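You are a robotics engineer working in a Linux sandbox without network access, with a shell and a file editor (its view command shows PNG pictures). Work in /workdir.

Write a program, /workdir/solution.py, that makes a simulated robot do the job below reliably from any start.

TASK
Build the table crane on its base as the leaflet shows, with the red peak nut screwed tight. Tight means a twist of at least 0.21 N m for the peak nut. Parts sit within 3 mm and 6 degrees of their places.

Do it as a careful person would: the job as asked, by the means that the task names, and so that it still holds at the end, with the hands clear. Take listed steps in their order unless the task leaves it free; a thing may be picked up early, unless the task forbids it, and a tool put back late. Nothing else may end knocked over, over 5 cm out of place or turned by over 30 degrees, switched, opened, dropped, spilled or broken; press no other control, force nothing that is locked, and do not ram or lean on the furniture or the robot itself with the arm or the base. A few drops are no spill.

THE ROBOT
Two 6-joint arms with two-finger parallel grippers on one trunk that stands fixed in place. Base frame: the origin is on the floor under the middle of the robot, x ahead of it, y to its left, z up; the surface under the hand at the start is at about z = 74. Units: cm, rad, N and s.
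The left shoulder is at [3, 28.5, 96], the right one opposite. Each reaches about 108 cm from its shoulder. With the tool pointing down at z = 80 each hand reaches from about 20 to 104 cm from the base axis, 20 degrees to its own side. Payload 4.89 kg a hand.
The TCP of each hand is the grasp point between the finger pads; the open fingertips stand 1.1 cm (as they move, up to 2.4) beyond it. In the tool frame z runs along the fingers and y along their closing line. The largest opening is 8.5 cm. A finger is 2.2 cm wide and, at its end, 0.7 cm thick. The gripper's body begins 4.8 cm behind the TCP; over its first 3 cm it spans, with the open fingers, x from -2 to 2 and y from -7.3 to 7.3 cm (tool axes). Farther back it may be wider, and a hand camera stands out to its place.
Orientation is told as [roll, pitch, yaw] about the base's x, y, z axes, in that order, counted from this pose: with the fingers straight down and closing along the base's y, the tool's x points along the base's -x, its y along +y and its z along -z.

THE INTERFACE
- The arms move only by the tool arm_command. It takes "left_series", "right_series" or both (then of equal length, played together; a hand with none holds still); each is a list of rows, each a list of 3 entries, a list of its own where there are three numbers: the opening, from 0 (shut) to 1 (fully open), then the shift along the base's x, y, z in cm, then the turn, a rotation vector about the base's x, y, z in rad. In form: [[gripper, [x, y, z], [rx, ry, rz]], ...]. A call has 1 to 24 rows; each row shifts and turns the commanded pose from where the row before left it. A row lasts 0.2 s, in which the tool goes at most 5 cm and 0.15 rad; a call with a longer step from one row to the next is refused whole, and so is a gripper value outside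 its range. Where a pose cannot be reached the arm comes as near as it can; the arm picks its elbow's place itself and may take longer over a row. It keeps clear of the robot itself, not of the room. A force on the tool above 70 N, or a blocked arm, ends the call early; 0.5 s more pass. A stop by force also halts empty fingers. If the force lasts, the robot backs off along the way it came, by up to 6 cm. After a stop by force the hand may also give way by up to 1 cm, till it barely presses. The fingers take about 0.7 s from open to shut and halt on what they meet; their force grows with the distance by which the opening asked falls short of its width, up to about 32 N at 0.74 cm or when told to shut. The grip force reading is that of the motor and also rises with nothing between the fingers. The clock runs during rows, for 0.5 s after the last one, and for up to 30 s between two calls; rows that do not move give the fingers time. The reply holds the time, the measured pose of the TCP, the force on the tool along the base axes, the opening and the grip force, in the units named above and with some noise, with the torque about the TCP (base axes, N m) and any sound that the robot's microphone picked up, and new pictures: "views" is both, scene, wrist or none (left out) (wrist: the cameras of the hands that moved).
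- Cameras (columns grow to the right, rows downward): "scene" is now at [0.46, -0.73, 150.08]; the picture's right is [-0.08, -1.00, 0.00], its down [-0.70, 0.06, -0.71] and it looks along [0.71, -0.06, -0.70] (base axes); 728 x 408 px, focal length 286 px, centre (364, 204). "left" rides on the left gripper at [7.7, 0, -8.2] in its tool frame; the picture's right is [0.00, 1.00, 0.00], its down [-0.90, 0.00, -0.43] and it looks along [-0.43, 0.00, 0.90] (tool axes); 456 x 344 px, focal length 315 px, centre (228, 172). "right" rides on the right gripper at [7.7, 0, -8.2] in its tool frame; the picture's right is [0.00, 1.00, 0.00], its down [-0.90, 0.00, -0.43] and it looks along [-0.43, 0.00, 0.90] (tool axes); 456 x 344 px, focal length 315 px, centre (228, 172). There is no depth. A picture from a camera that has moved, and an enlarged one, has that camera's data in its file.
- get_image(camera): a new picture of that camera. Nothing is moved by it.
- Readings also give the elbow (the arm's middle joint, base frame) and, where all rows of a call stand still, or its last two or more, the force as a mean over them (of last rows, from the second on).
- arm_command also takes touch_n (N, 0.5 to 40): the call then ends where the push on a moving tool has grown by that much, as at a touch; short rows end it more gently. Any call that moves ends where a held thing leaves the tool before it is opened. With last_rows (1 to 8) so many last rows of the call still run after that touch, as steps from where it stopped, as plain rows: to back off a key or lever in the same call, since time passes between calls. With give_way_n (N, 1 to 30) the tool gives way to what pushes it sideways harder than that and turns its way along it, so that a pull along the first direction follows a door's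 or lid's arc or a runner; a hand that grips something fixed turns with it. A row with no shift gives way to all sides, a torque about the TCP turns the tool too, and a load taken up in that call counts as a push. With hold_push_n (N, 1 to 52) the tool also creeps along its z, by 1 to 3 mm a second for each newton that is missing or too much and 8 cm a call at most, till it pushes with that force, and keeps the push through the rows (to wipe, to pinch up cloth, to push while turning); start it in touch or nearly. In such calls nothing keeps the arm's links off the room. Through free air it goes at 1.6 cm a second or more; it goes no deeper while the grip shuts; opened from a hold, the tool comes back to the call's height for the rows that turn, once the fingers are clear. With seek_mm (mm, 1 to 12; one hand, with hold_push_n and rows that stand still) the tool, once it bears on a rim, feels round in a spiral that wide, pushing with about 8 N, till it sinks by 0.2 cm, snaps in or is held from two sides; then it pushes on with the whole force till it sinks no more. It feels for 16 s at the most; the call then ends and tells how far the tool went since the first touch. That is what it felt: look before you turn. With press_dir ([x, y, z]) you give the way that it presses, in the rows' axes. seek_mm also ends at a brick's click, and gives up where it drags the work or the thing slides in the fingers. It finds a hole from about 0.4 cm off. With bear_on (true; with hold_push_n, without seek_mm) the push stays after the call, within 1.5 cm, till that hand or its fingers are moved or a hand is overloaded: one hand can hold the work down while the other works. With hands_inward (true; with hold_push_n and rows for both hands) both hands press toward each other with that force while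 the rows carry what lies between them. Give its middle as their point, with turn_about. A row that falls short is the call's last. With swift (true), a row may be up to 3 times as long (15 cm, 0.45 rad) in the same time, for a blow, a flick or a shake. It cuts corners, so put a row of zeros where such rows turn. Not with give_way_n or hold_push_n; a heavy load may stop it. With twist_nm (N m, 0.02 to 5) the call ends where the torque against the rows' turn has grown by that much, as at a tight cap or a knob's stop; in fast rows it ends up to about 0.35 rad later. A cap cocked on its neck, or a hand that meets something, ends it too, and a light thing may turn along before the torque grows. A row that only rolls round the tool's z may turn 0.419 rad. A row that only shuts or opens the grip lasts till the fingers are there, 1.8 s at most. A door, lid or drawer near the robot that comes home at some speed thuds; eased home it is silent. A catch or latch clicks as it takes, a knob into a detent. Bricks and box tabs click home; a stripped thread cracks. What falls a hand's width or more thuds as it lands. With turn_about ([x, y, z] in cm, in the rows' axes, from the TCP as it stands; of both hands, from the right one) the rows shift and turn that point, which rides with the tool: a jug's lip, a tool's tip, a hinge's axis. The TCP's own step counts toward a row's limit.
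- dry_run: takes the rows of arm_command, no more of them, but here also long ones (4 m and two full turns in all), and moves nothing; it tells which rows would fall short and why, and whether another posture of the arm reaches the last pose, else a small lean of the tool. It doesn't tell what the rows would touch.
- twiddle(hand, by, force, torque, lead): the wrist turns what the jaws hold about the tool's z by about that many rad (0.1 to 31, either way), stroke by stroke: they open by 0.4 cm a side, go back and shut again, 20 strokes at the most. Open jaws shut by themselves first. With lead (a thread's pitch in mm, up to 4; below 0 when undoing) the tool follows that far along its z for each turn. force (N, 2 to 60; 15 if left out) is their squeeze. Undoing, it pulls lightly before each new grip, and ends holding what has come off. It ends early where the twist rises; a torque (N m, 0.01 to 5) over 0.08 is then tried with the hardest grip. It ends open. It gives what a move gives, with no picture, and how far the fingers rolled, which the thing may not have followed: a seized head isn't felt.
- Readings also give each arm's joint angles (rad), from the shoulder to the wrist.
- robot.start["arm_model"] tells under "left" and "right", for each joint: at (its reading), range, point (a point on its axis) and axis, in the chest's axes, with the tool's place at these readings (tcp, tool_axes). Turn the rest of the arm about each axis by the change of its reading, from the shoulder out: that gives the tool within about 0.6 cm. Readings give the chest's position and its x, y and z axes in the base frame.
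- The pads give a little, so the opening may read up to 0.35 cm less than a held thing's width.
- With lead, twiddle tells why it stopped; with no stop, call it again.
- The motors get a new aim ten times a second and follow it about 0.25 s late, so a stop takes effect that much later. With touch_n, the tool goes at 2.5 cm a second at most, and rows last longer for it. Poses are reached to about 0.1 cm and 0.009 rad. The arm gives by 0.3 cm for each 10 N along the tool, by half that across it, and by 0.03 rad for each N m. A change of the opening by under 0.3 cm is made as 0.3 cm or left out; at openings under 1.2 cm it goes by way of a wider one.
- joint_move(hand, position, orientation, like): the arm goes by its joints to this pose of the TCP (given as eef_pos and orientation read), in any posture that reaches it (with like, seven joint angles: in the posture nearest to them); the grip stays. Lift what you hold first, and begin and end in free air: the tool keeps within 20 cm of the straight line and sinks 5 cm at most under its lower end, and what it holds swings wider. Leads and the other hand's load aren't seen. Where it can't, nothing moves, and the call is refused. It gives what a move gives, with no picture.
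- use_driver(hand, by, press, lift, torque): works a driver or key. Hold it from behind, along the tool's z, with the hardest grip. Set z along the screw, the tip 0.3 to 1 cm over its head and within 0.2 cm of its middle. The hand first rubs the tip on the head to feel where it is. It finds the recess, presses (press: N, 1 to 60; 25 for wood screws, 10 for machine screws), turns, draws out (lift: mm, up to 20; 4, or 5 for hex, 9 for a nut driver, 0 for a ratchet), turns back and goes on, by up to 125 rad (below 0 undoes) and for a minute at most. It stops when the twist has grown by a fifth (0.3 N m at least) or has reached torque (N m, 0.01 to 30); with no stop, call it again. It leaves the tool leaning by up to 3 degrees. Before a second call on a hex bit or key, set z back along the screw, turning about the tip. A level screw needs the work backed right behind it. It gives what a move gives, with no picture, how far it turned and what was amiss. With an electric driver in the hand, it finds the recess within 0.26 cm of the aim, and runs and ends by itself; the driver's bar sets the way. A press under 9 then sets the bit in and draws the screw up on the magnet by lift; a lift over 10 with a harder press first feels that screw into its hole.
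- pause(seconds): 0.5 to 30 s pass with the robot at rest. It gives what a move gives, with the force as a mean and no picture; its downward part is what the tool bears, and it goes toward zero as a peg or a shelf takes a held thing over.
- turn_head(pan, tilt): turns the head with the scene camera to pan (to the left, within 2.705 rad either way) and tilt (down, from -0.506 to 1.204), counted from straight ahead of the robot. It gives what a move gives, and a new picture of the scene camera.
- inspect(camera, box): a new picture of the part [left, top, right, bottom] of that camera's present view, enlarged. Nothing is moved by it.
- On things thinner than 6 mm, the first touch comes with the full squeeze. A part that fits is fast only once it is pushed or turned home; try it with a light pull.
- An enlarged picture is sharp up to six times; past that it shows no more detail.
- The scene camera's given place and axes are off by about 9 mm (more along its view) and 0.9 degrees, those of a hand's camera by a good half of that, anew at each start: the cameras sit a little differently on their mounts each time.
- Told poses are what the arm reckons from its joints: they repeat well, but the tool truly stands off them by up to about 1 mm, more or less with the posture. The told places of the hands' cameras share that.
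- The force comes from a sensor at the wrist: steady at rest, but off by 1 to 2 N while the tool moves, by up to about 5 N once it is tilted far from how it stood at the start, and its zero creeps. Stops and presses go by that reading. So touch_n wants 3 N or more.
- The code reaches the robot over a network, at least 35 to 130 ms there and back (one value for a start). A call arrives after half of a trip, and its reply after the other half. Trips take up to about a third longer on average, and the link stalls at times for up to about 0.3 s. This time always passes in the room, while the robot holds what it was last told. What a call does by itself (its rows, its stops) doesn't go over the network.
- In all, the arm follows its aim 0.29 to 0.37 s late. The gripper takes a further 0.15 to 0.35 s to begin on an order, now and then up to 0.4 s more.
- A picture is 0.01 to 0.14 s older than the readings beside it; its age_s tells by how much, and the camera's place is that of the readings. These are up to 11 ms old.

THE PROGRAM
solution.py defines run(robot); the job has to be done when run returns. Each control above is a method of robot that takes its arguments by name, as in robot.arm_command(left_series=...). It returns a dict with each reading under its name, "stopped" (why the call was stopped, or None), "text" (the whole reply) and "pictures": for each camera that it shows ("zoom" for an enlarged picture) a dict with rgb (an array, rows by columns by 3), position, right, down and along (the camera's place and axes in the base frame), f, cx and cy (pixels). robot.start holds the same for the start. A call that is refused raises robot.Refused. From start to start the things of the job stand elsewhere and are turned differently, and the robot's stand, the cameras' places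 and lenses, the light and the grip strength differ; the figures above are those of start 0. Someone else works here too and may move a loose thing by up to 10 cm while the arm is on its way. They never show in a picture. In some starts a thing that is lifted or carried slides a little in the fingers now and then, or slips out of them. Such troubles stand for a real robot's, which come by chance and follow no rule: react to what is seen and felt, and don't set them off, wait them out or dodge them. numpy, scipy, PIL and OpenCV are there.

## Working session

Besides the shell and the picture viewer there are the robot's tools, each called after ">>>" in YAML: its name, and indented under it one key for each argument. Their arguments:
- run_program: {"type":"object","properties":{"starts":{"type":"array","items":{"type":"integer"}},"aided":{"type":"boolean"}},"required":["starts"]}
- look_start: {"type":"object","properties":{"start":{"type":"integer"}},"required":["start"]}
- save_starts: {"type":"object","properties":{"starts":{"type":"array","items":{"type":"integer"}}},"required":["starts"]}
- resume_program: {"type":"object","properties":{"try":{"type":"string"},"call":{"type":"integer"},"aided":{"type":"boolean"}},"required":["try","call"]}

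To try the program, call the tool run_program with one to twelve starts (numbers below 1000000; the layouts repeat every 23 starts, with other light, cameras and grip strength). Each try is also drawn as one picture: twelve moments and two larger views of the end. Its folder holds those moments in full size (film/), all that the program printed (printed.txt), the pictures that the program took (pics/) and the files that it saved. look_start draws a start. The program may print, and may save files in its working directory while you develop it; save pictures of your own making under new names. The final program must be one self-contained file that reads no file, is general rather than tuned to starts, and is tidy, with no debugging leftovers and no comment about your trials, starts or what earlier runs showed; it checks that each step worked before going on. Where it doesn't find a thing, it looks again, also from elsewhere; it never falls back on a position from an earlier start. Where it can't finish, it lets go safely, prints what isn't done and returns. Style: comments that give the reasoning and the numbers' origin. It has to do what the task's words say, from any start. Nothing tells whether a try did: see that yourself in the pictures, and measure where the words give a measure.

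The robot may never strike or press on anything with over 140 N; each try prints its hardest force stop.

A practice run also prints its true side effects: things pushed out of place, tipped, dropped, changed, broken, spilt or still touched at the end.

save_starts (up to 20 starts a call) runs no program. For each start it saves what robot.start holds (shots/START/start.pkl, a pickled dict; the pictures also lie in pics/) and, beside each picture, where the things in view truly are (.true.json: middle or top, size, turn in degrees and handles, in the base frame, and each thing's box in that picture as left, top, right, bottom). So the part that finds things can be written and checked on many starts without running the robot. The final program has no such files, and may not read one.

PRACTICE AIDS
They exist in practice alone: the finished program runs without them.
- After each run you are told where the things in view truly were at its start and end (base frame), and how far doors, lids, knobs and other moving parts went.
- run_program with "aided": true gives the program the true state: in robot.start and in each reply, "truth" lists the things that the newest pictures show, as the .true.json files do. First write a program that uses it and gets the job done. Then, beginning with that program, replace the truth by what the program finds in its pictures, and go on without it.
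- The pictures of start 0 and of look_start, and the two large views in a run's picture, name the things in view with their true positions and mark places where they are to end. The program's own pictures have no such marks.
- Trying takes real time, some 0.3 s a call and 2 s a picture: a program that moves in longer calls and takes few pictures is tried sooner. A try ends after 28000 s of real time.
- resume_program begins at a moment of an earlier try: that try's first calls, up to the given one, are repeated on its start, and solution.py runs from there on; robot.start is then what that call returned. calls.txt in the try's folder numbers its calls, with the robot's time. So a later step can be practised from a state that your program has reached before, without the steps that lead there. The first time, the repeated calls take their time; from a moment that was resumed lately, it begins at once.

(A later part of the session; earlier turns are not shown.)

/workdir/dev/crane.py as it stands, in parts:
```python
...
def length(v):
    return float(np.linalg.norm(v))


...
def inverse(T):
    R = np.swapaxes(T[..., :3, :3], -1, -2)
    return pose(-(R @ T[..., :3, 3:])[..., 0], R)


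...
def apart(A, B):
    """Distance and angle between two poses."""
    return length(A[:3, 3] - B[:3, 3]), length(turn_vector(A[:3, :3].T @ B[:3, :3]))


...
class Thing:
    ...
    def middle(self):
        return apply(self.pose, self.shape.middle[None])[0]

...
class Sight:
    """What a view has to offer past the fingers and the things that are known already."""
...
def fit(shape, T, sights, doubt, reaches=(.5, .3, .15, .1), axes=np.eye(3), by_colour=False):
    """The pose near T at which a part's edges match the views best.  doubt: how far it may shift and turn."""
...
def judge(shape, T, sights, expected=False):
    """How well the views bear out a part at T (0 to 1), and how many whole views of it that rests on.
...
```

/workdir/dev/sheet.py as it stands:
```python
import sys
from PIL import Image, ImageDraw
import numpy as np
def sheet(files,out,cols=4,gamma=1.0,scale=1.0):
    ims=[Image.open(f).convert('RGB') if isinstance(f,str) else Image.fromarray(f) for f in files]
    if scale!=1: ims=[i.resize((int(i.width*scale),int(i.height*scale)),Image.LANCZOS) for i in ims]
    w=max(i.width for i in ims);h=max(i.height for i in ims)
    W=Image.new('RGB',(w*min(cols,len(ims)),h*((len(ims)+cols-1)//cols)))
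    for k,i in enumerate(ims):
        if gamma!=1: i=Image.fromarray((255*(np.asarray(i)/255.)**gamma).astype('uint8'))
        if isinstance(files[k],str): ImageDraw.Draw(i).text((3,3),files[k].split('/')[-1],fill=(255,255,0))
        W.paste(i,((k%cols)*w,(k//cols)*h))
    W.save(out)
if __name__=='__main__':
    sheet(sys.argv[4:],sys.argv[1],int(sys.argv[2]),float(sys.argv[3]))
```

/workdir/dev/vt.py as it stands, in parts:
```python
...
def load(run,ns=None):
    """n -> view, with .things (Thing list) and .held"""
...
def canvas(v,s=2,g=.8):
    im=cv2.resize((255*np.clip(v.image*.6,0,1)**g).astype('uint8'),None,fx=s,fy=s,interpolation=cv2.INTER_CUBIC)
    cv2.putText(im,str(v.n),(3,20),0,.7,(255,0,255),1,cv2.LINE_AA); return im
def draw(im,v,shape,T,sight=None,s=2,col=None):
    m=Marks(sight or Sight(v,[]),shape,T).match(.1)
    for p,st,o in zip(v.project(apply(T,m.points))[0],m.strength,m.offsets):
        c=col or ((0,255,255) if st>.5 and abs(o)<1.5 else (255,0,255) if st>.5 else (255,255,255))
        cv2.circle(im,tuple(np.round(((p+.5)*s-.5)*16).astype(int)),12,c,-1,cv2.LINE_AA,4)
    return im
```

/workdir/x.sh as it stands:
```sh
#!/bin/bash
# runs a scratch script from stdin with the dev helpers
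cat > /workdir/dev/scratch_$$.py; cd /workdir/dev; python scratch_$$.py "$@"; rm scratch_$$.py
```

```bash
cd /workdir; awk '$1>=536 && $1<=620' runs/mock_0_1/notes.txt | cut -c1-170; echo; awk '$1>=425 && $1<=470' runs/mock_0_1/notes.txt | grep -v built | cut -c1-170 | tail -12
```

```text
536  1092  240 built deck 0.85 0.34 [-0.00 -0.04 0.00] [-0.05 0.03 0.06]
536  1092  240 seated cab 0.89 1.00 [0.01 0.03 0.00] [1.40 -0.38 -0.50]
536  1092  243 move left hook True 2.72 40.00 39.67 
540  1104  243 refit hook 0.89 [0.04 0.01]
541  1106  243 at pick None [-0.00 0.00 0.00]
542  1107  243 gap 2.40 2.40
543  1107  244 MOCK dropped hook [91.74 -11.28 75.36] 80.16
543  1109  244 !! Step 13: the hook has left the fingers.
547  1115  244 built base 0.86 0.34 [-0.00 0.02 -0.00] [-0.00 0.00 -0.04]
547  1115  244 built slab 0.76 0.37 [-0.00 -0.04 0.00] [-0.00 -0.00 -0.15]
547  1115  244 built slab 0.87 0.91 [-0.01 -0.02 0.01] [0.08 -0.01 0.07]
547  1115  244 built mast 0.88 0.31 [-0.08 0.19 0.01] [0.01 0.00 0.37]
547  1115  244 built mast 0.00 0.00 [0.01 0.04 -0.00] [-0.01 0.01 0.14]
547  1115  244 built mast 0.47 0.12 [-0.02 0.48 -0.00] [-0.01 -0.00 -0.18]
547  1115  244 built deck 0.70 0.40 [0.04 -0.18 -0.00] [-0.01 0.05 0.11]
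547  1115  244 built jib 0.88 1.63 [0.01 -0.04 0.03] [1.03 0.05 -0.75]
547  1115  244 built nut 0.91 2.00 [-0.01 0.06 0.01] [-0.36 -0.03 0.40]
547  1115  244 built winch 0.77 1.61 [0.02 -0.00 -0.03] [-1.07 -0.12 0.37]
547  1115  244 built cab 0.90 1.95 [-0.01 -0.03 -0.00] [-0.02 -0.22 0.01]
551  1122  246 guess hook 0.86 [91.73 -11.26 75.43] 79.49 True
551  1122  246 tracked hook 0.86 [91.73 -11.26 75.43] 79.49 True
551  1122  247 move left hook True 1.20 40.00 39.62 
554  1129  247 refit hook 0.90 [0.04 0.01]
555  1132  247 at pick None [0.00 -0.00 -0.00]
556  1133  247 gap 2.43 2.40
559  1141  247 in hand hook 0.91 [0.00 0.00 0.00] [0.09 0.02 -0.07] 2.43
559  1141  247 built jib 0.74 0.20 [-0.31 -0.04 -0.04] [-1.00 -1.15 -0.16]
561  1142  248 in hand hook 0.91 [-0.00 0.00 0.00] [0.04 0.01 -0.03] 2.43
561  1142  248 built jib 0.75 0.42 [-0.04 -0.00 -0.01] [-0.13 -0.17 0.01]
562  1143  248 above [0.00 -0.00 5.70]
564  1148  248 ease 3.30 None [0.00 -0.00 3.30] 0.84 0.89 0.00 0.23
566  1153  248 ease 0.45 None [0.00 -0.00 0.45] 0.84 0.92 0.01 0.28
570  1158  248 built jib 0.82 0.15 [0.34 0.01 -0.01] [0.28 -0.24 -0.04]
570  1158  248 seated hook 0.00 0.43 [0.02 -0.03 0.12] [-0.05 0.19 0.10]
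574  1167  249 built jib 0.79 0.65 [-0.07 -0.00 0.08] [0.24 0.14 0.04]
574  1167  249 seated hook 0.03 1.13 [0.01 -0.10 -0.57] [0.86 -0.78 -0.50]
574  1167  249 !! Step 13: the hook is not to be seen in its place.
578  1174  249 built base 0.88 0.34 [-0.00 -0.00 0.00] [0.00 -0.00 -0.01]
578  1174  249 built slab 0.78 0.47 [0.01 0.00 -0.00] [-0.01 0.01 0.08]
578  1174  249 built slab 0.87 0.90 [0.01 -0.01 -0.00] [0.01 0.00 0.06]
578  1174  249 built mast 0.93 0.27 [0.01 -0.02 0.00] [-0.04 0.01 -0.00]
578  1174  249 built mast 0.00 0.00 [0.01 0.05 -0.00] [0.03 0.01 0.17]
578  1174  249 built mast 0.48 0.11 [-0.02 0.54 -0.00] [0.03 -0.00 0.30]
578  1174  249 built deck 0.72 0.43 [0.01 -0.01 -0.00] [0.02 -0.00 -0.37]
578  1174  249 built jib 0.71 1.65 [-0.00 0.04 0.03] [0.09 0.16 0.33]
578  1174  249 built nut 0.90 2.00 [0.47 -0.04 -0.06] [-0.14 0.11 0.27]
578  1174  249 built winch 0.77 1.61 [0.41 -0.01 0.02] [0.79 1.01 -0.08]
578  1174  250 built cab 0.90 1.94 [0.00 0.00 -0.00] [0.04 -0.01 0.38]
582  1181  251 guess hook 0.88 [86.23 -16.25 75.44] 79.33 True
582  1181  251 tracked hook 0.88 [86.23 -16.25 75.44] 79.33 True
582  1181  253 move right hook True 1.64 30.00 49.35 
585  1191  253 refit hook 0.91 [0.13 0.01]
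586  1193  253 at pick None [0.00 0.00 -0.00]
587  1194  253 gap 2.37 2.40
588  1194  253 MOCK dropped hook [85.98 -19.99 75.36] 80.16
588  1196  253 !! Step 13: the hook has left the fingers.
592  1203  253 built base 0.88 0.62 [0.00 -0.01 0.00] [-0.00 0.00 0.06]
592  1203  253 built slab 0.76 1.01 [-0.01 0.05 -0.00] [0.02 -0.02 0.29]
592  1203  253 built slab 0.91 1.79 [0.00 0.03 -0.02] [-0.10 0.06 -0.13]
592  1203  253 built mast 0.91 0.27 [0.07 -0.17 -0.01] [0.02 -0.01 -0.30]
592  1203  253 built mast 0.61 0.43 [0.05 -0.01 0.00] [0.01 0.01 -0.63]
592  1203  254 built mast 0.60 0.49 [-0.04 0.04 -0.00] [0.00 -0.01 0.60]
592  1203  254 built deck 0.75 0.28 [-0.12 0.15 0.01] [-0.04 0.00 0.65]
592  1203  254 built jib 0.71 1.67 [0.05 0.01 -0.00] [-0.10 0.11 -0.23]
592  1203  254 built nut 0.90 2.00 [-0.01 0.00 -0.02] [-0.03 0.08 -0.19]
592  1203  254 built winch 0.74 1.68 [-0.02 0.01 -0.01] [0.14 -0.08 0.22]
592  1203  254 built cab 0.86 2.00 [0.01 0.02 -0.02] [0.06 0.09 -0.02]
596  1210  256 guess hook 0.87 [85.99 -19.99 75.35] 80.38 True
596  1210  256 tracked hook 0.87 [85.99 -19.99 75.35] 80.38 True
596  1210  256 move right hook True 1.39 40.00 40.62 
598  1213  256 refit hook 0.91 [0.02 0.01]
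599  1216  256 at pick None [0.00 0.00 0.00]
600  1217  256 gap 2.40 2.40
602  1222  257 in hand hook 0.90 [0.00 -0.01 0.00] [-0.02 0.04 0.01] 2.40
602  1222  257 built jib 0.72 0.21 [0.02 -0.03 -0.00] [-0.26 -0.02 -0.12]
604  1224  257 in hand hook 0.90 [-0.00 -0.00 -0.00] [-0.00 0.04 0.00] 2.40
604  1224  257 built jib 0.74 0.42 [0.01 -0.01 0.00] [0.01 0.07 0.02]
605  1225  257 above [-0.00 -0.00 5.70]
607  1230  257 ease 3.30 None [-0.00 -0.00 3.30] 0.85 0.90 0.01 0.23
609  1235  258 ease 0.45 None [-0.00 -0.00 0.45] 0.85 0.91 0.01 0.27
613  1240  258 built jib 0.82 0.15 [0.33 -0.02 0.00] [0.35 -0.19 0.04]
613  1240  258 seated hook 0.00 0.42 [0.02 -0.03 0.08] [0.28 0.17 0.03]
617  1248  258 built jib 0.76 0.66 [-0.06 0.02 -0.01] [0.09 -0.24 -0.06]
617  1248  258 seated hook 0.03 1.68 [0.01 -0.31 -0.33] [-1.57 -3.50 0.86]
617  1248  258 !! Step 13: the hook is not to be seen in its place.

455   916  223 twiddle None 9.00 0.33 [0 0 0] [-0.00 0.00 3.09]
458   958  223 twiddle None 9.00 0.15 [0 0 0] [0.00 -0.00 3.09]
461   966  223 twiddle the twist at the wrist rose to the torque asked  1.50 0.12 [0 0 0] [-0.00 0.00 2.95]
465   969  223 MOCK moved counterweight [63.74 11.14 75.50]
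466   972  224 twist 0.10 [0.11 0.06 20.02] [0.05 0.11 0.10]
466   972  224 move left winch True 0.08 0.00 0.00 
469   979  224 refit winch 0.91 [0.03 0.01]
469   979  224 refit counterweight 0.00 [0.10 0.01]
469   979  224 refit counterweight -0.03 [0.16 0.01]
469   979  224 refit counterweight -0.06 [0.10 0.01]
469   979  224 gone counterweight [66.91 9.27 75.50] 0.00 1.00
469   979  224 !! Step 11: a part beside the winch is no longer where it was.
```

```bash
cd /workdir; awk '$1>=545 && $1<=660' runs/mock_10_4/notes.txt | grep -v "at pick\| down \|above" | cut -c1-150
```

```text
546  1093  256 built nut 0.90 1.00 [0.00 0.00 0.00] [-0.01 0.01 -0.39]
546  1093  256 twiddle None 9.00 0.40 [0 0 0] [0.00 0.00 2.98]
549  1135  256 built nut 0.90 1.00 [-0.00 -0.00 0.00] [-0.03 0.04 -0.12]
549  1135  256 twiddle None 9.00 0.22 [0 0 0] [-0.00 -0.00 2.98]
552  1177  256 built nut 0.90 1.00 [0.00 0.00 -0.00] [-0.01 0.00 -0.17]
552  1177  256 twiddle None 9.00 0.04 [0 0 0] [0.00 0.00 2.98]
555  1185  256 built nut 0.90 1.00 [0.00 -0.00 0.00] [0.04 0.02 0.12]
555  1185  256 twiddle the twist at the wrist rose to the torque asked  1.50 0.01 [0 0 0] [0.00 -0.00 2.83]
560  1192  257 built base 0.89 0.68 [0.00 -0.01 0.01] [-0.01 0.00 0.11]
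560  1192  257 built slab 0.86 1.36 [-0.01 0.03 -0.01] [0.05 -0.00 -0.08]
560  1192  257 built slab 0.77 0.37 [0.05 0.07 -0.01] [0.01 0.01 -1.11]
560  1192  257 built mast 0.93 0.40 [-0.02 -0.17 -0.01] [0.03 -0.00 0.88]
560  1192  257 built mast 0.51 0.37 [0.25 -0.00 -0.00] [0.02 -0.01 -2.10]
560  1192  257 built mast 0.37 0.16 [0.04 -0.10 -0.00] [-0.07 0.03 -3.23]
560  1192  257 built deck 0.74 0.96 [-0.24 0.18 -0.00] [0.12 -0.00 1.20]
560  1192  257 built jib 0.91 1.44 [0.01 -0.00 -0.01] [-0.05 -0.05 -0.04]
560  1192  257 built nut 0.91 2.00 [-0.01 0.02 -0.00] [0.04 -0.06 -0.21]
560  1192  257 twist 0.08 [-0.04 -0.00 20.08] [0.28 -0.03 0.08]
560  1192  257 move left winch True 0.34 20.00 20.00 
562  1195  257 refit winch 0.92 [0.05 0.02]
564  1198  257 gap 2.60 2.60
566  1202  258 in hand winch 0.93 [-0.00 -0.01 0.01] [-0.05 0.08 0.09] 2.60
566  1202  258 built jib 0.88 0.28 [0.00 0.00 0.01] [-0.15 -0.49 0.11]
568  1204  258 in hand winch 0.40 [-0.00 -0.00 -0.00] [-0.04 0.02 0.08] 2.60
568  1204  258 !! Step 11: it is not clear how the winch sits in the fingers.
570  1209  259 in hand winch 0.93 [-0.00 -0.00 0.00] [-0.02 0.08 0.04] 2.60
574  1216  259 refit winch 0.92 [0.02 0.02]
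582  1231  260 move left winch True 0.74 10.00 9.10 
585  1238  260 refit winch 0.91 [0.02 0.01]
587  1241  260 gap 2.62 2.60
588  1241  260 MOCK dropped winch [70.23 -5.92 75.30] 0.00
588  1243  260 !! Step 11: the winch has left the fingers.
592  1249  260 built base 0.89 0.70 [-0.00 -0.00 -0.00] [-0.00 0.00 -0.02]
592  1249  260 built slab 0.86 1.33 [0.00 0.00 0.00] [0.02 -0.00 -0.03]
592  1249  260 built slab 0.77 0.36 [0.03 -0.00 0.00] [0.01 -0.00 -0.41]
592  1249  260 built mast 0.94 0.34 [0.00 -0.00 0.00] [0.00 0.00 0.16]
592  1249  260 built mast 0.48 0.35 [0.17 -0.01 0.00] [-0.02 0.01 0.52]
592  1249  260 built mast 0.52 0.31 [0.00 -0.08 -0.00] [-0.05 0.02 -4.38]
592  1249  260 built deck 0.74 0.98 [-0.02 0.06 0.00] [0.08 -0.05 4.26]
592  1249  260 built jib 0.93 1.44 [0.02 0.00 -0.05] [-0.09 -0.17 -0.29]
592  1249  260 built nut 0.92 2.00 [0.01 -0.01 -0.00] [0.05 0.01 0.07]
595  1252  261 MOCK moved winch [66.13 -0.16 75.30]
596  1256  264 guess winch 0.39 [66.21 -0.15 75.30] 0.38 True
603  1274  267 tracked winch 0.88 [66.13 -0.16 75.30] 0.19 True
603  1274  267 move left winch True 0.57 20.00 20.00 
606  1282  268 refit winch 0.89 [0.03 0.00]
608  1285  268 gap 2.61 2.60
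609  1285  268 MOCK dropped winch [65.90 -9.61 75.44] 103.34
609  1288  268 !! Step 11: the winch has left the fingers.
613  1294  270 guess winch 0.87 [65.90 -9.62 75.45] 102.88 True
613  1294  270 tracked winch 0.87 [65.90 -9.62 75.45] 102.88 True
613  1294  271 move right winch False 2.23 50.00 52.88 
616  1304  271 refit winch 0.89 [0.02 0.01]
618  1307  271 gap 2.61 2.60
620  1312  271 in hand winch 0.92 [0.01 -0.00 0.01] [-0.04 0.01 0.11] 2.61
624  1318  271 refit winch 0.94 [0.03 0.01]
624  1318  271 move left winch True 0.58 20.00 20.54 
627  1327  271 refit winch 0.89 [0.03 0.00]
629  1330  271 gap 2.60 2.60
632  1339  272 in hand winch 0.87 [-0.01 -0.00 0.03] [-0.05 -0.06 0.03] 2.60
632  1339  272 built jib 0.95 0.37 [-0.06 -0.03 0.04] [-0.48 0.45 -0.01]
634  1340  272 in hand winch 0.87 [0.00 -0.00 0.00] [-0.05 -0.07 0.02] 2.60
634  1340  272 built jib 0.97 0.74 [0.00 0.01 0.08] [0.15 0.02 0.05]
637  1345  272 ease 0.45 None [0.00 0.00 0.45] 0.98 0.97 0.01 0.34
641  1350  273 built jib 0.90 0.48 [-0.01 -0.00 0.02] [-0.15 0.21 -0.06]
641  1350  273 seated winch 0.82 0.88 [0.04 0.01 0.04] [0.37 -0.41 0.65]
641  1350  274 move right cab False 0.44 0.00 0.00 
645  1361  274 refit cab 0.91 [0.09 0.04]
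647  1364  274 gap 2.87 2.80
649  1367  275 in hand cab 0.89 [0.01 -0.01 -0.00] [-0.18 -0.11 -0.09] 2.87
653  1374  275 refit cab 0.90 [0.05 0.01]
653  1374  275 move left cab True 0.26 20.00 20.57 
656  1383  275 refit cab 0.94 [0.11 0.03]
658  1386  275 gap 3.02 3.00
659  1386  275 MOCK dropped cab [72.63 -25.68 75.50] 180.00
659  1388  275 !! Step 12: the cab has left the fingers.
```

```bash
cd /workdir; ./x.sh <<'EOF'
from vt import *
ims=[]
for run,ns in (('mock_10_4',[566,568]),('mock_0_1',[559,561,570,602])):
    V=load(run,ns)
    for n,v in V.items():
        im=canvas(v,1)
        jib=[t for t in v.things if t.shape.name=='jib'][0]
        ims.append(draw(im,v,jib.shape,jib.pose,Sight(v,[t for t in v.things if t is not jib]),1))
        s=[Sight(v,[t for t in v.things if t is not jib])]
        print(run,n,judge(jib.shape,jib.pose,s,True))
        for d,r in(([.1,.1,.03,.005,.005,.01],(.15,.1)),([.5,.5,.03,.02,.02,.1],(.3,.15,.1)),([.5,.5,.03,.02,.02,.1],(1,.6,.3,.15,.1))):
            T=fit(jib.shape,jib.pose,s,d,r); print('   ',judge(jib.shape,T,s,True),(inverse(jib.pose)@T)[:3,3])
sheet(ims,'/workdir/pics/o.png',3)
EOF
```

```text
mock_10_4 566 (0.878812595352411, np.float64(0.2744218474575245))
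    (0.8788362229821252, np.float64(0.2789006713674823)) [0.009 0.004 0.011]
    (0.8822463518618119, np.float64(0.27822535484952216)) [0.    0.003 0.013]
    (0.8674348547786441, np.float64(0.2694927890253918)) [0.02  0.002 0.034]
mock_10_4 568 (0.0, 0.0)
    (0.0, 0.0) [0.028 0.002 0.009]
    (0.0, 0.0) [ 0.015 -0.004  0.016]
    (0.0, 0.0) [ 0.015 -0.004  0.016]
mock_0_1 559 (0.623422734149866, np.float64(0.20383070610663742))
    (0.722247803239189, np.float64(0.20381063085001616)) [-0.046 -0.043  0.002]
    (0.7430714498100575, np.float64(0.20283888108405884)) [-0.305 -0.04  -0.042]
    (0.8590288790734668, np.float64(0.2041556726586192)) [ 0.021 -0.052 -0.032]
mock_0_1 561 (0.7595275726626752, np.float64(0.2136723689815617))
    (0.7592433463419582, np.float64(0.21961355926168735)) [-0.029  0.003  0.   ]
    (0.7584703192592852, np.float64(0.2186331919523011)) [-0.055  0.    -0.007]
    (0.838901985773358, np.float64(0.21949791780205702)) [ 0.34  -0.004  0.013]
mock_0_1 570 (0.6919023218170112, np.float64(0.13802732296416567))
    (0.6896826045993685, np.float64(0.13872550033299144)) [-0.018  0.029  0.001]
    (0.6946294630010807, np.float64(0.13872550033299144)) [0.006 0.081 0.006]
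    (0.8239923046087646, np.float64(0.1470694207676935)) [ 0.337  0.01  -0.009]
mock_0_1 602 (0.6166783470704729, np.float64(0.2065325385575039))
    (0.7243437629467567, np.float64(0.20604062357354253)) [ 0.021 -0.025 -0.001]
    (0.7227806442411167, np.float64(0.20724724352695045)) [ 0.025 -0.03  -0.002]
    (0.8728704548612538, np.float64(0.20787506017496654)) [ 0.372 -0.029  0.007]
```

View /workdir/pics/o.png

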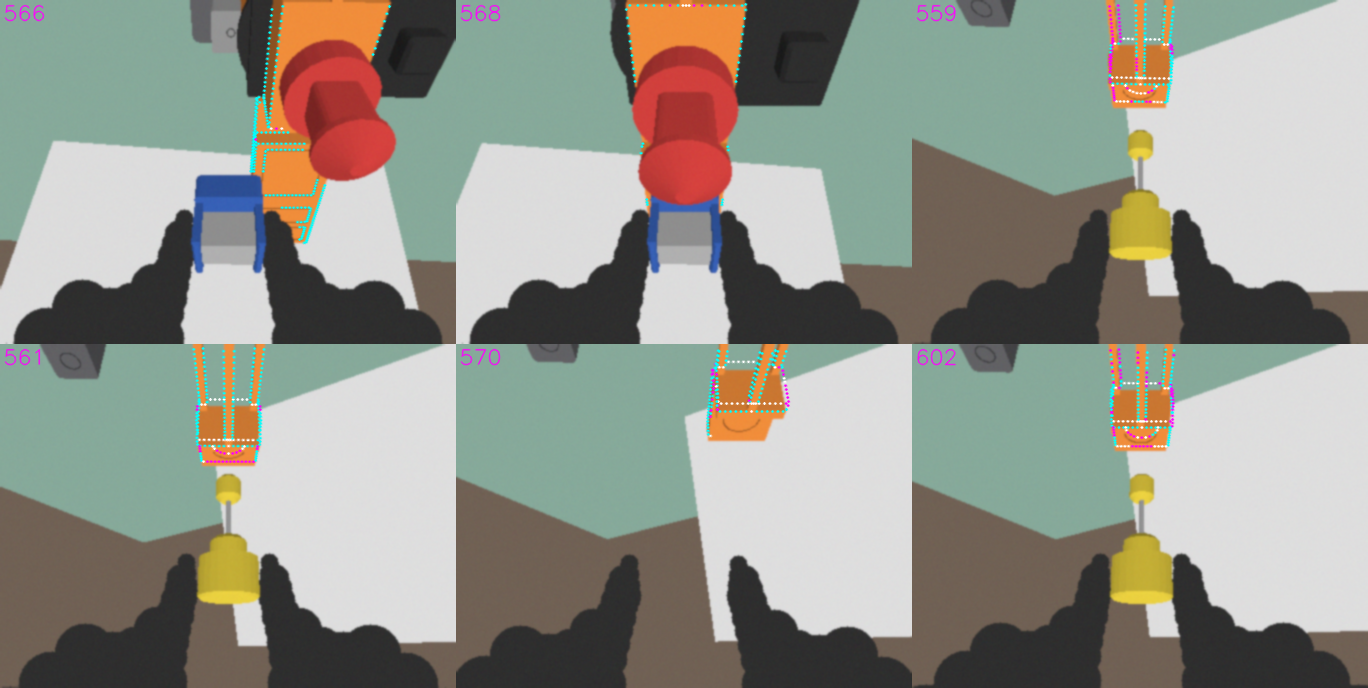

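```bash
cd /workdir; ./x.sh <<'EOF'
from vt import *
rng=np.random.default_rng(0)
for run in ['015_start2','014_start2','014_start0','014_start18','014_start19','013_start2']:
    V=load(run)
    for n,v in V.items():
        if v.tag not in('put_in',) or not v.held: continue
        nm=v.held.shape.name
        cand={'slab':'base','mast':'mast','deck':'mast','jib':'deck','nut':'jib','winch':'jib','cab':'deck','hook':'jib','counterweight':'jib'}[nm]
        th=[t for t in v.things if t.shape.name in(cand,'base' if nm=='mast' else '') and t is not v.held and t.middle[2]<v.held.middle[2]+3]
        t=min(th,key=lambda t:length((t.middle-v.held.middle)[:2])*1.-.3*t.middle[2]*(nm in('mast','deck')))
        name=t.shape.name; tilt={'base':.002,'jib':.02}.get(name,.006); doubt=[.5,.5,.03,tilt,tilt,.1]
        s=[Sight(v,[u for u in v.things if u is not t])]
        R=[]
        for r in((.3,.15,.1),(1,.6,.3,.15,.1)):
            T=fit(t.shape,t.pose,s,doubt,r); R.append((judge(t.shape,T,s,True),T))
        d=apart(R[0][1],R[1][1])
        if d[0]>.08 or R[1][0][0]-R[0][0][0]>.03: print(run,n,nm,'on',name,'narrow %.2f wide %.2f seen %.2f'%(R[0][0][0],R[1][0][0],R[0][0][1]),(inverse(t.pose)@R[0][1])[:3,3],(inverse(t.pose)@R[1][1])[:3,3])
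EOF
```

```text
014_start2 111 mast on mast narrow 0.83 wide 0.88 seen 0.56 [0.048 0.063 0.01 ] [0.049 0.065 0.013]
014_start2 177 nut on jib narrow 0.82 wide 0.86 seen 0.25 [-0.02   0.014 -0.025] [-0.06   0.003  0.043]
014_start0 255 hook on jib narrow 0.89 wide 0.91 seen 0.23 [-0.021  0.003 -0.013] [-0.032 -0.105 -0.014]
014_start19 287 hook on jib narrow 0.28 wide 0.26 seen 0.23 [ 0.222 -0.332  0.044] [ 0.059 -0.346  0.006]
014_start19 289 hook on jib narrow 0.25 wide 0.26 seen 0.26 [0.026 0.105 0.003] [0.166 0.071 0.002]
013_start2 135 mast on base narrow 0.86 wide 0.83 seen 0.22 [0.018 0.005 0.021] [0.018 0.098 0.023]
013_start2 185 deck on mast narrow 0.79 wide 0.82 seen 0.55 [ 0.03  -0.003 -0.011] [-0.025  0.072 -0.01 ]
013_start2 300 hook on jib narrow 0.51 wide 0.49 seen 0.45 [ 0.293 -0.015 -0.025] [ 0.172 -0.019 -0.02 ]
013_start2 302 hook on jib narrow 0.45 wide 0.49 seen 0.41 [-0.138  0.044  0.001] [0.067 0.071 0.018]
013_start2 335 hook on jib narrow 0.56 wide 0.57 seen 0.32 [0.099 0.057 0.005] [-0.183  0.059  0.035]
013_start2 337 hook on jib narrow 0.55 wide 0.56 seen 0.27 [-0.139  0.045  0.004] [-0.314  0.252  0.012]
013_start2 360 hook on jib narrow 0.28 wide 0.29 seen 0.30 [ 0.033 -0.032  0.028] [-0.248  0.357 -0.002]
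013_start2 362 hook on jib narrow 0.41 wide 0.39 seen 0.27 [0.04  0.001 0.003] [ 0.131 -0.063  0.009]
```

```bash
cd /workdir; awk '$1>=735 && $1<=1082' runs/mock_10_4/notes.txt | grep -v "at pick\| down \|above\|built slab\|built mast\|built base" | cut -c1-130 | head -150
```

```text
736  1544  295 ease 0.45 None [0.00 0.00 0.45] 0.89 0.95 0.02 0.74
739  1547  295 MOCK moved counterweight [68.95 4.87 75.50]
740  1549  295 built jib 0.87 0.52 [0.02 -0.01 -0.00] [-0.01 -0.11 0.04]
740  1549  295 seated hook 0.92 0.50 [0.00 0.00 -0.01] [-0.15 -0.10 0.14]
740  1549  297 move left counterweight True 1.18 20.00 20.00 
743  1558  297 refit counterweight 0.00 [0.00 0.00]
743  1558  297 refit counterweight -0.03 [0.87 0.00]
743  1558  297 refit counterweight -0.06 [0.00 0.00]
743  1558  297 !! Step 14: the counterweight is no longer where it was.
747  1567  300 guess counterweight 0.92 [68.97 4.86 75.50] 0.36 True
747  1567  300 tracked counterweight 0.92 [68.97 4.86 75.50] 0.36 True
747  1567  304 move right counterweight True 1.97 40.00 40.00 
750  1577  305 refit counterweight 0.94 [0.03 0.00]
752  1580  305 gap 2.81 2.80
755  1588  306 in hand counterweight 0.97 [0.00 -0.01 0.00] [-0.01 0.00 0.03] 2.81
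755  1588  306 built jib 0.51 0.32 [-0.03 -0.02 0.01] [-0.11 0.25 -0.17]
757  1589  307 in hand counterweight 0.00 [0.00 0.00 -0.00] [0.00 -0.00 0.00] 2.81
757  1589  307 !! Step 14: it is not clear how the counterweight sits in the fingers.
759  1594  308 in hand counterweight 0.96 [0.00 -0.00 0.00] [0.00 -0.01 -0.00] 2.81
763  1601  308 refit counterweight 0.93 [0.01 0.01]
768  1609  308 MOCK moved counterweight [70.68 23.80 75.50]
771  1617  310 move left counterweight True 0.51 20.00 20.37 
774  1625  310 refit counterweight 0.14 [0.46 0.00]
774  1625  310 refit counterweight 0.11 [0.46 0.01]
774  1625  310 refit counterweight 0.86 [2.34 0.00]
776  1628  310 gap 2.80 2.80
777  1628  310 MOCK dropped counterweight [70.68 23.79 75.40] 90.00
777  1630  310 !! Step 14: the counterweight has left the fingers.
781  1636  311 built deck 0.72 0.49 [-0.22 0.19 0.00] [0.02 0.04 0.96]
781  1636  311 built jib 0.81 1.17 [0.02 0.03 -0.01] [0.30 -0.20 -0.05]
781  1636  311 built nut 0.91 2.00 [-0.01 0.03 -0.01] [0.08 -0.10 -0.06]
781  1636  311 built winch 0.72 1.36 [-0.01 -0.01 0.00] [-0.37 -0.05 -0.29]
781  1636  311 built cab 0.90 2.00 [0.00 0.04 -0.00] [0.01 0.01 1.68]
781  1636  311 built hook 0.93 0.38 [0.02 -0.02 0.01] [-0.21 -0.07 -0.53]
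785  1642  314 guess counterweight 0.91 [70.69 23.78 75.42] 89.58 True
785  1642  314 tracked counterweight 0.91 [70.69 23.78 75.42] 89.58 True
785  1642  315 move left counterweight False 1.92 50.00 39.67 
787  1645  316 refit counterweight 0.82 [0.22 0.08]
789  1648  316 gap 1.30 1.20
791  1653  316 in hand counterweight 0.75 [-0.00 -0.05 -0.00] [0.02 0.00 -0.04] 1.30
795  1660  316 refit counterweight 0.84 [0.15 0.03]
795  1660  317 move left counterweight True 0.54 20.00 20.41 
797  1664  317 refit counterweight 0.74 [0.01 0.02]
797  1664  317 refit counterweight 0.71 [0.18 0.03]
797  1664  317 refit counterweight 0.68 [0.01 0.02]
799  1667  317 gap 3.02 2.80
801  1670  317 !! Step 14: the counterweight is not as wide between the fingers as it should be.
805  1677  319 move left counterweight False 1.86 50.00 39.83 
807  1680  319 refit counterweight 0.92 [0.08 0.01]
809  1684  319 gap 1.27 1.20
811  1688  319 in hand counterweight 0.90 [0.02 0.02 0.02] [-0.02 -0.01 0.03] 1.27
815  1694  320 refit counterweight 0.94 [0.05 0.03]
815  1694  321 move left counterweight True 0.76 20.00 20.09 
817  1699  321 refit counterweight 0.92 [0.02 0.01]
819  1702  321 gap 2.81 2.80
822  1712  321 in hand counterweight 0.95 [-0.01 -0.00 0.04] [0.05 -0.05 -0.04] 2.81
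822  1712  322 built jib 0.99 0.29 [0.05 -0.00 -0.04] [-0.35 0.18 -0.12]
824  1714  322 in hand counterweight 0.94 [0.00 0.00 -0.00] [0.02 -0.03 -0.01] 2.81
824  1714  322 built jib 0.98 0.49 [-0.01 -0.01 -0.02] [-0.22 0.74 0.01]
827  1718  322 ease 0.45 None [0.00 0.00 0.45] 0.94 0.94 0.03 0.25
831  1723  323 built jib 0.95 0.40 [-0.01 0.00 0.02] [-0.05 -0.31 0.09]
831  1723  323 seated counterweight 0.91 0.78 [-0.05 0.00 -0.02] [0.03 0.06 -0.07]
831  1723  324 move left counterweight False 2.34 50.00 39.59 
834  1734  325 refit counterweight 0.89 [0.05 0.01]
836  1737  325 gap 1.24 1.20
838  1743  325 in hand counterweight 0.96 [-0.00 -0.02 -0.00] [-0.09 0.01 0.10] 1.24
842  1749  325 refit counterweight 0.95 [0.05 0.02]
842  1749  326 move left counterweight True 1.00 30.00 30.18 
844  1754  326 refit counterweight 0.92 [0.01 0.01]
846  1757  327 gap 2.81 2.80
849  1768  327 in hand counterweight 0.77 [-0.01 0.00 0.01] [0.03 0.10 -0.00] 2.81
849  1768  327 built jib 0.82 0.20 [-0.01 -0.01 0.02] [0.11 0.83 -0.19]
851  1769  328 in hand counterweight 0.94 [0.01 0.00 -0.02] [0.04 -0.01 -0.03] 2.81
851  1769  328 built jib 0.83 0.20 [-0.01 0.00 0.02] [0.13 0.41 -0.05]
854  1774  328 ease 0.45 None [-0.00 0.00 0.45] 0.00 0.00 0.01 0.08
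858  1779  329 built jib 0.79 0.20 [0.01 0.05 -0.02] [0.12 -0.71 0.40]
858  1779  329 seated counterweight 0.93 0.78 [-0.03 0.01 -0.09] [-0.02 0.38 -0.33]
862  1787  330 built deck 0.52 0.55 [0.02 0.28 -0.00] [0.03 -0.02 -2.90]
862  1787  330 built jib 0.41 0.94 [0.05 -0.16 -0.02] [0.28 -0.15 1.52]
862  1787  330 built nut 0.91 2.00 [0.02 -0.31 0.01] [0.14 -0.04 0.65]
862  1787  330 built winch 0.30 1.40 [-0.18 -0.57 0.02] [0.52 -0.23 -4.81]
862  1787  330 built cab 0.91 2.00 [0.58 -0.20 0.00] [-0.05 -0.36 7.08]
862  1787  331 built hook 0.00 0.00 [-0.00 -0.00 0.13] [0.38 -0.24 -0.00]
862  1787  331 built counterweight 0.34 1.32 [0.11 0.07 0.04] [-0.23 0.36 0.75]
862  1787  331 built counterweight 0.37 1.30 [0.09 -0.08 0.03] [0.03 0.05 0.98]
862  1787  331 !! Step 16: the winch is no longer in its place.
866  1793  331 refit hook 0.00 [0.04 0.06]
866  1793  331 refit hook -0.03 [0.06 0.03]
866  1793  331 refit hook 0.08 [0.84 0.09]
866  1793  331 gone hook [68.56 9.40 95.08] 0.00 1.03
866  1793  334 guess winch 0.57 [91.08 9.55 96.92] 122.84 False
873  1810  335 refit counterweight 0.11 [0.16 0.20]
873  1810  335 refit counterweight 0.06 [0.17 0.21]
873  1810  335 refit counterweight 0.15 [0.61 0.17]
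873  1810  335 gone counterweight [96.82 7.78 95.97] 0.10 2.08
873  1810  340 tracked winch 0.74 [91.68 9.17 95.82] 0.67 False
873  1810  345 guess hook 0.63 [68.77 6.59 95.57] 66.04 False
880  1826  348 tracked hook 0.64 [68.57 7.18 96.52] 178.82 False
880  1826  363 guess counterweight 0.59 [96.15 9.61 96.50] 89.39 False
887  1844  367 tracked counterweight 0.66 [94.91 9.54 96.55] 94.44 False
887  1844  381 guess counterweight 0.64 [96.68 9.69 96.12] 87.78 False
894  1861  385 tracked counterweight 0.64 [96.67 9.72 96.11] 89.23 False
894  1861  386 move left counterweight False 0.78 90.00 45.68 pinch
896  1865  387 refit counterweight 0.76 [0.24 0.05]
896  1865  387 refit counterweight 0.73 [0.27 0.06]
896  1865  387 refit counterweight 0.58 [0.19 0.06]
898  1868  387 gap 2.89 3.00
899  1868  388 MOCK dropped counterweight [95.01 13.29 75.40] 90.00
899  1870  388 !! Step 11: the counterweight has left the fingers.
903  1876  389 built deck 0.46 0.43 [-0.01 0.04 0.00] [-0.02 -0.01 -1.56]
903  1876  389 built jib 0.39 0.90 [0.00 -0.17 -0.01] [-0.04 0.04 1.50]
903  1876  389 built nut 0.91 2.00 [-0.03 -0.06 0.01] [0.15 -0.01 -0.21]
911  1891  396 guess counterweight 0.89 [95.06 13.28 75.43] 89.89 True
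911  1891  396 tracked counterweight 0.89 [95.06 13.28 75.43] 89.89 True
911  1891  399 move right hook False 2.32 130.00 48.83 
914  1901  399 refit hook 0.53 [0.03 0.02]
914  1901  399 refit hook 0.50 [0.03 0.02]
914  1901  399 refit hook 0.47 [0.03 0.02]
914  1901  399 !! Step 11: the hook is no longer where it was.
918  1908  408 guess hook 0.54 [68.39 7.09 96.44] 162.27 False
925  1924  412 tracked hook 0.65 [68.55 7.16 96.51] 178.49 False
925  1924  415 move right hook False 2.39 130.00 51.31 
927  1928  415 refit hook 0.55 [0.04 0.01]
927  1928  415 refit hook 0.52 [0.04 0.01]
927  1928  415 refit hook 0.49 [0.05 0.01]
929  1931  415 gap 3.64 2.40
931  1934  415 !! Step 11: the hook is not as wide between the fingers as it should be.
935  1941  424 guess hook 0.54 [68.37 7.09 96.45] 161.82 False
942  1958  427 tracked hook 0.64 [68.56 7.16 96.51] 179.08 False
942  1958  430 move left hook False 2.95 120.00 60.91 
945  1969  430 refit hook 0.66 [0.09 0.02]
945  1969  430 refit hook 0.64 [0.02 0.03]
945  1969  430 refit hook 0.60 [0.03 0.02]
947  1972  430 gap 3.73 2.40
949  1975  430 !! Step 11: the hook is not as wide between the fingers as it should be.
953  1983  437 guess hook 0.37 [90.14 -1.98 75.20] 83.12 True
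960  2002  440 tracked hook 0.00 [88.51 -5.00 75.50] 180.00 True
964  2009  446 guess hook 0.50 [69.10 7.20 95.81] 80.95 False
971  2024  450 tracked hook 0.64 [68.55 7.16 96.51] 178.87 False
971  2024  452 move right hook False 3.37 130.00 50.72 
974  2031  452 refit hook 0.52 [0.09 0.01]
974  2031  452 refit hook 0.49 [0.09 0.01]
974  2031  453 refit hook 0.46 [0.10 0.01]
974  2031  453 !! Step 11: the hook is no longer where it was.
978  2039  462 guess hook 0.54 [68.97 6.73 95.70] 74.61 False
985  2055  466 tracked hook 0.64 [68.57 7.19 96.51] 178.53 False
985  2055  469 move right hook False 3.32 130.00 48.55 
987  2059  469 refit hook 0.52 [0.03 0.02]
987  2059  469 refit hook 0.49 [0.03 0.03]
987  2059  469 refit hook 0.46 [0.03 0.02]
```

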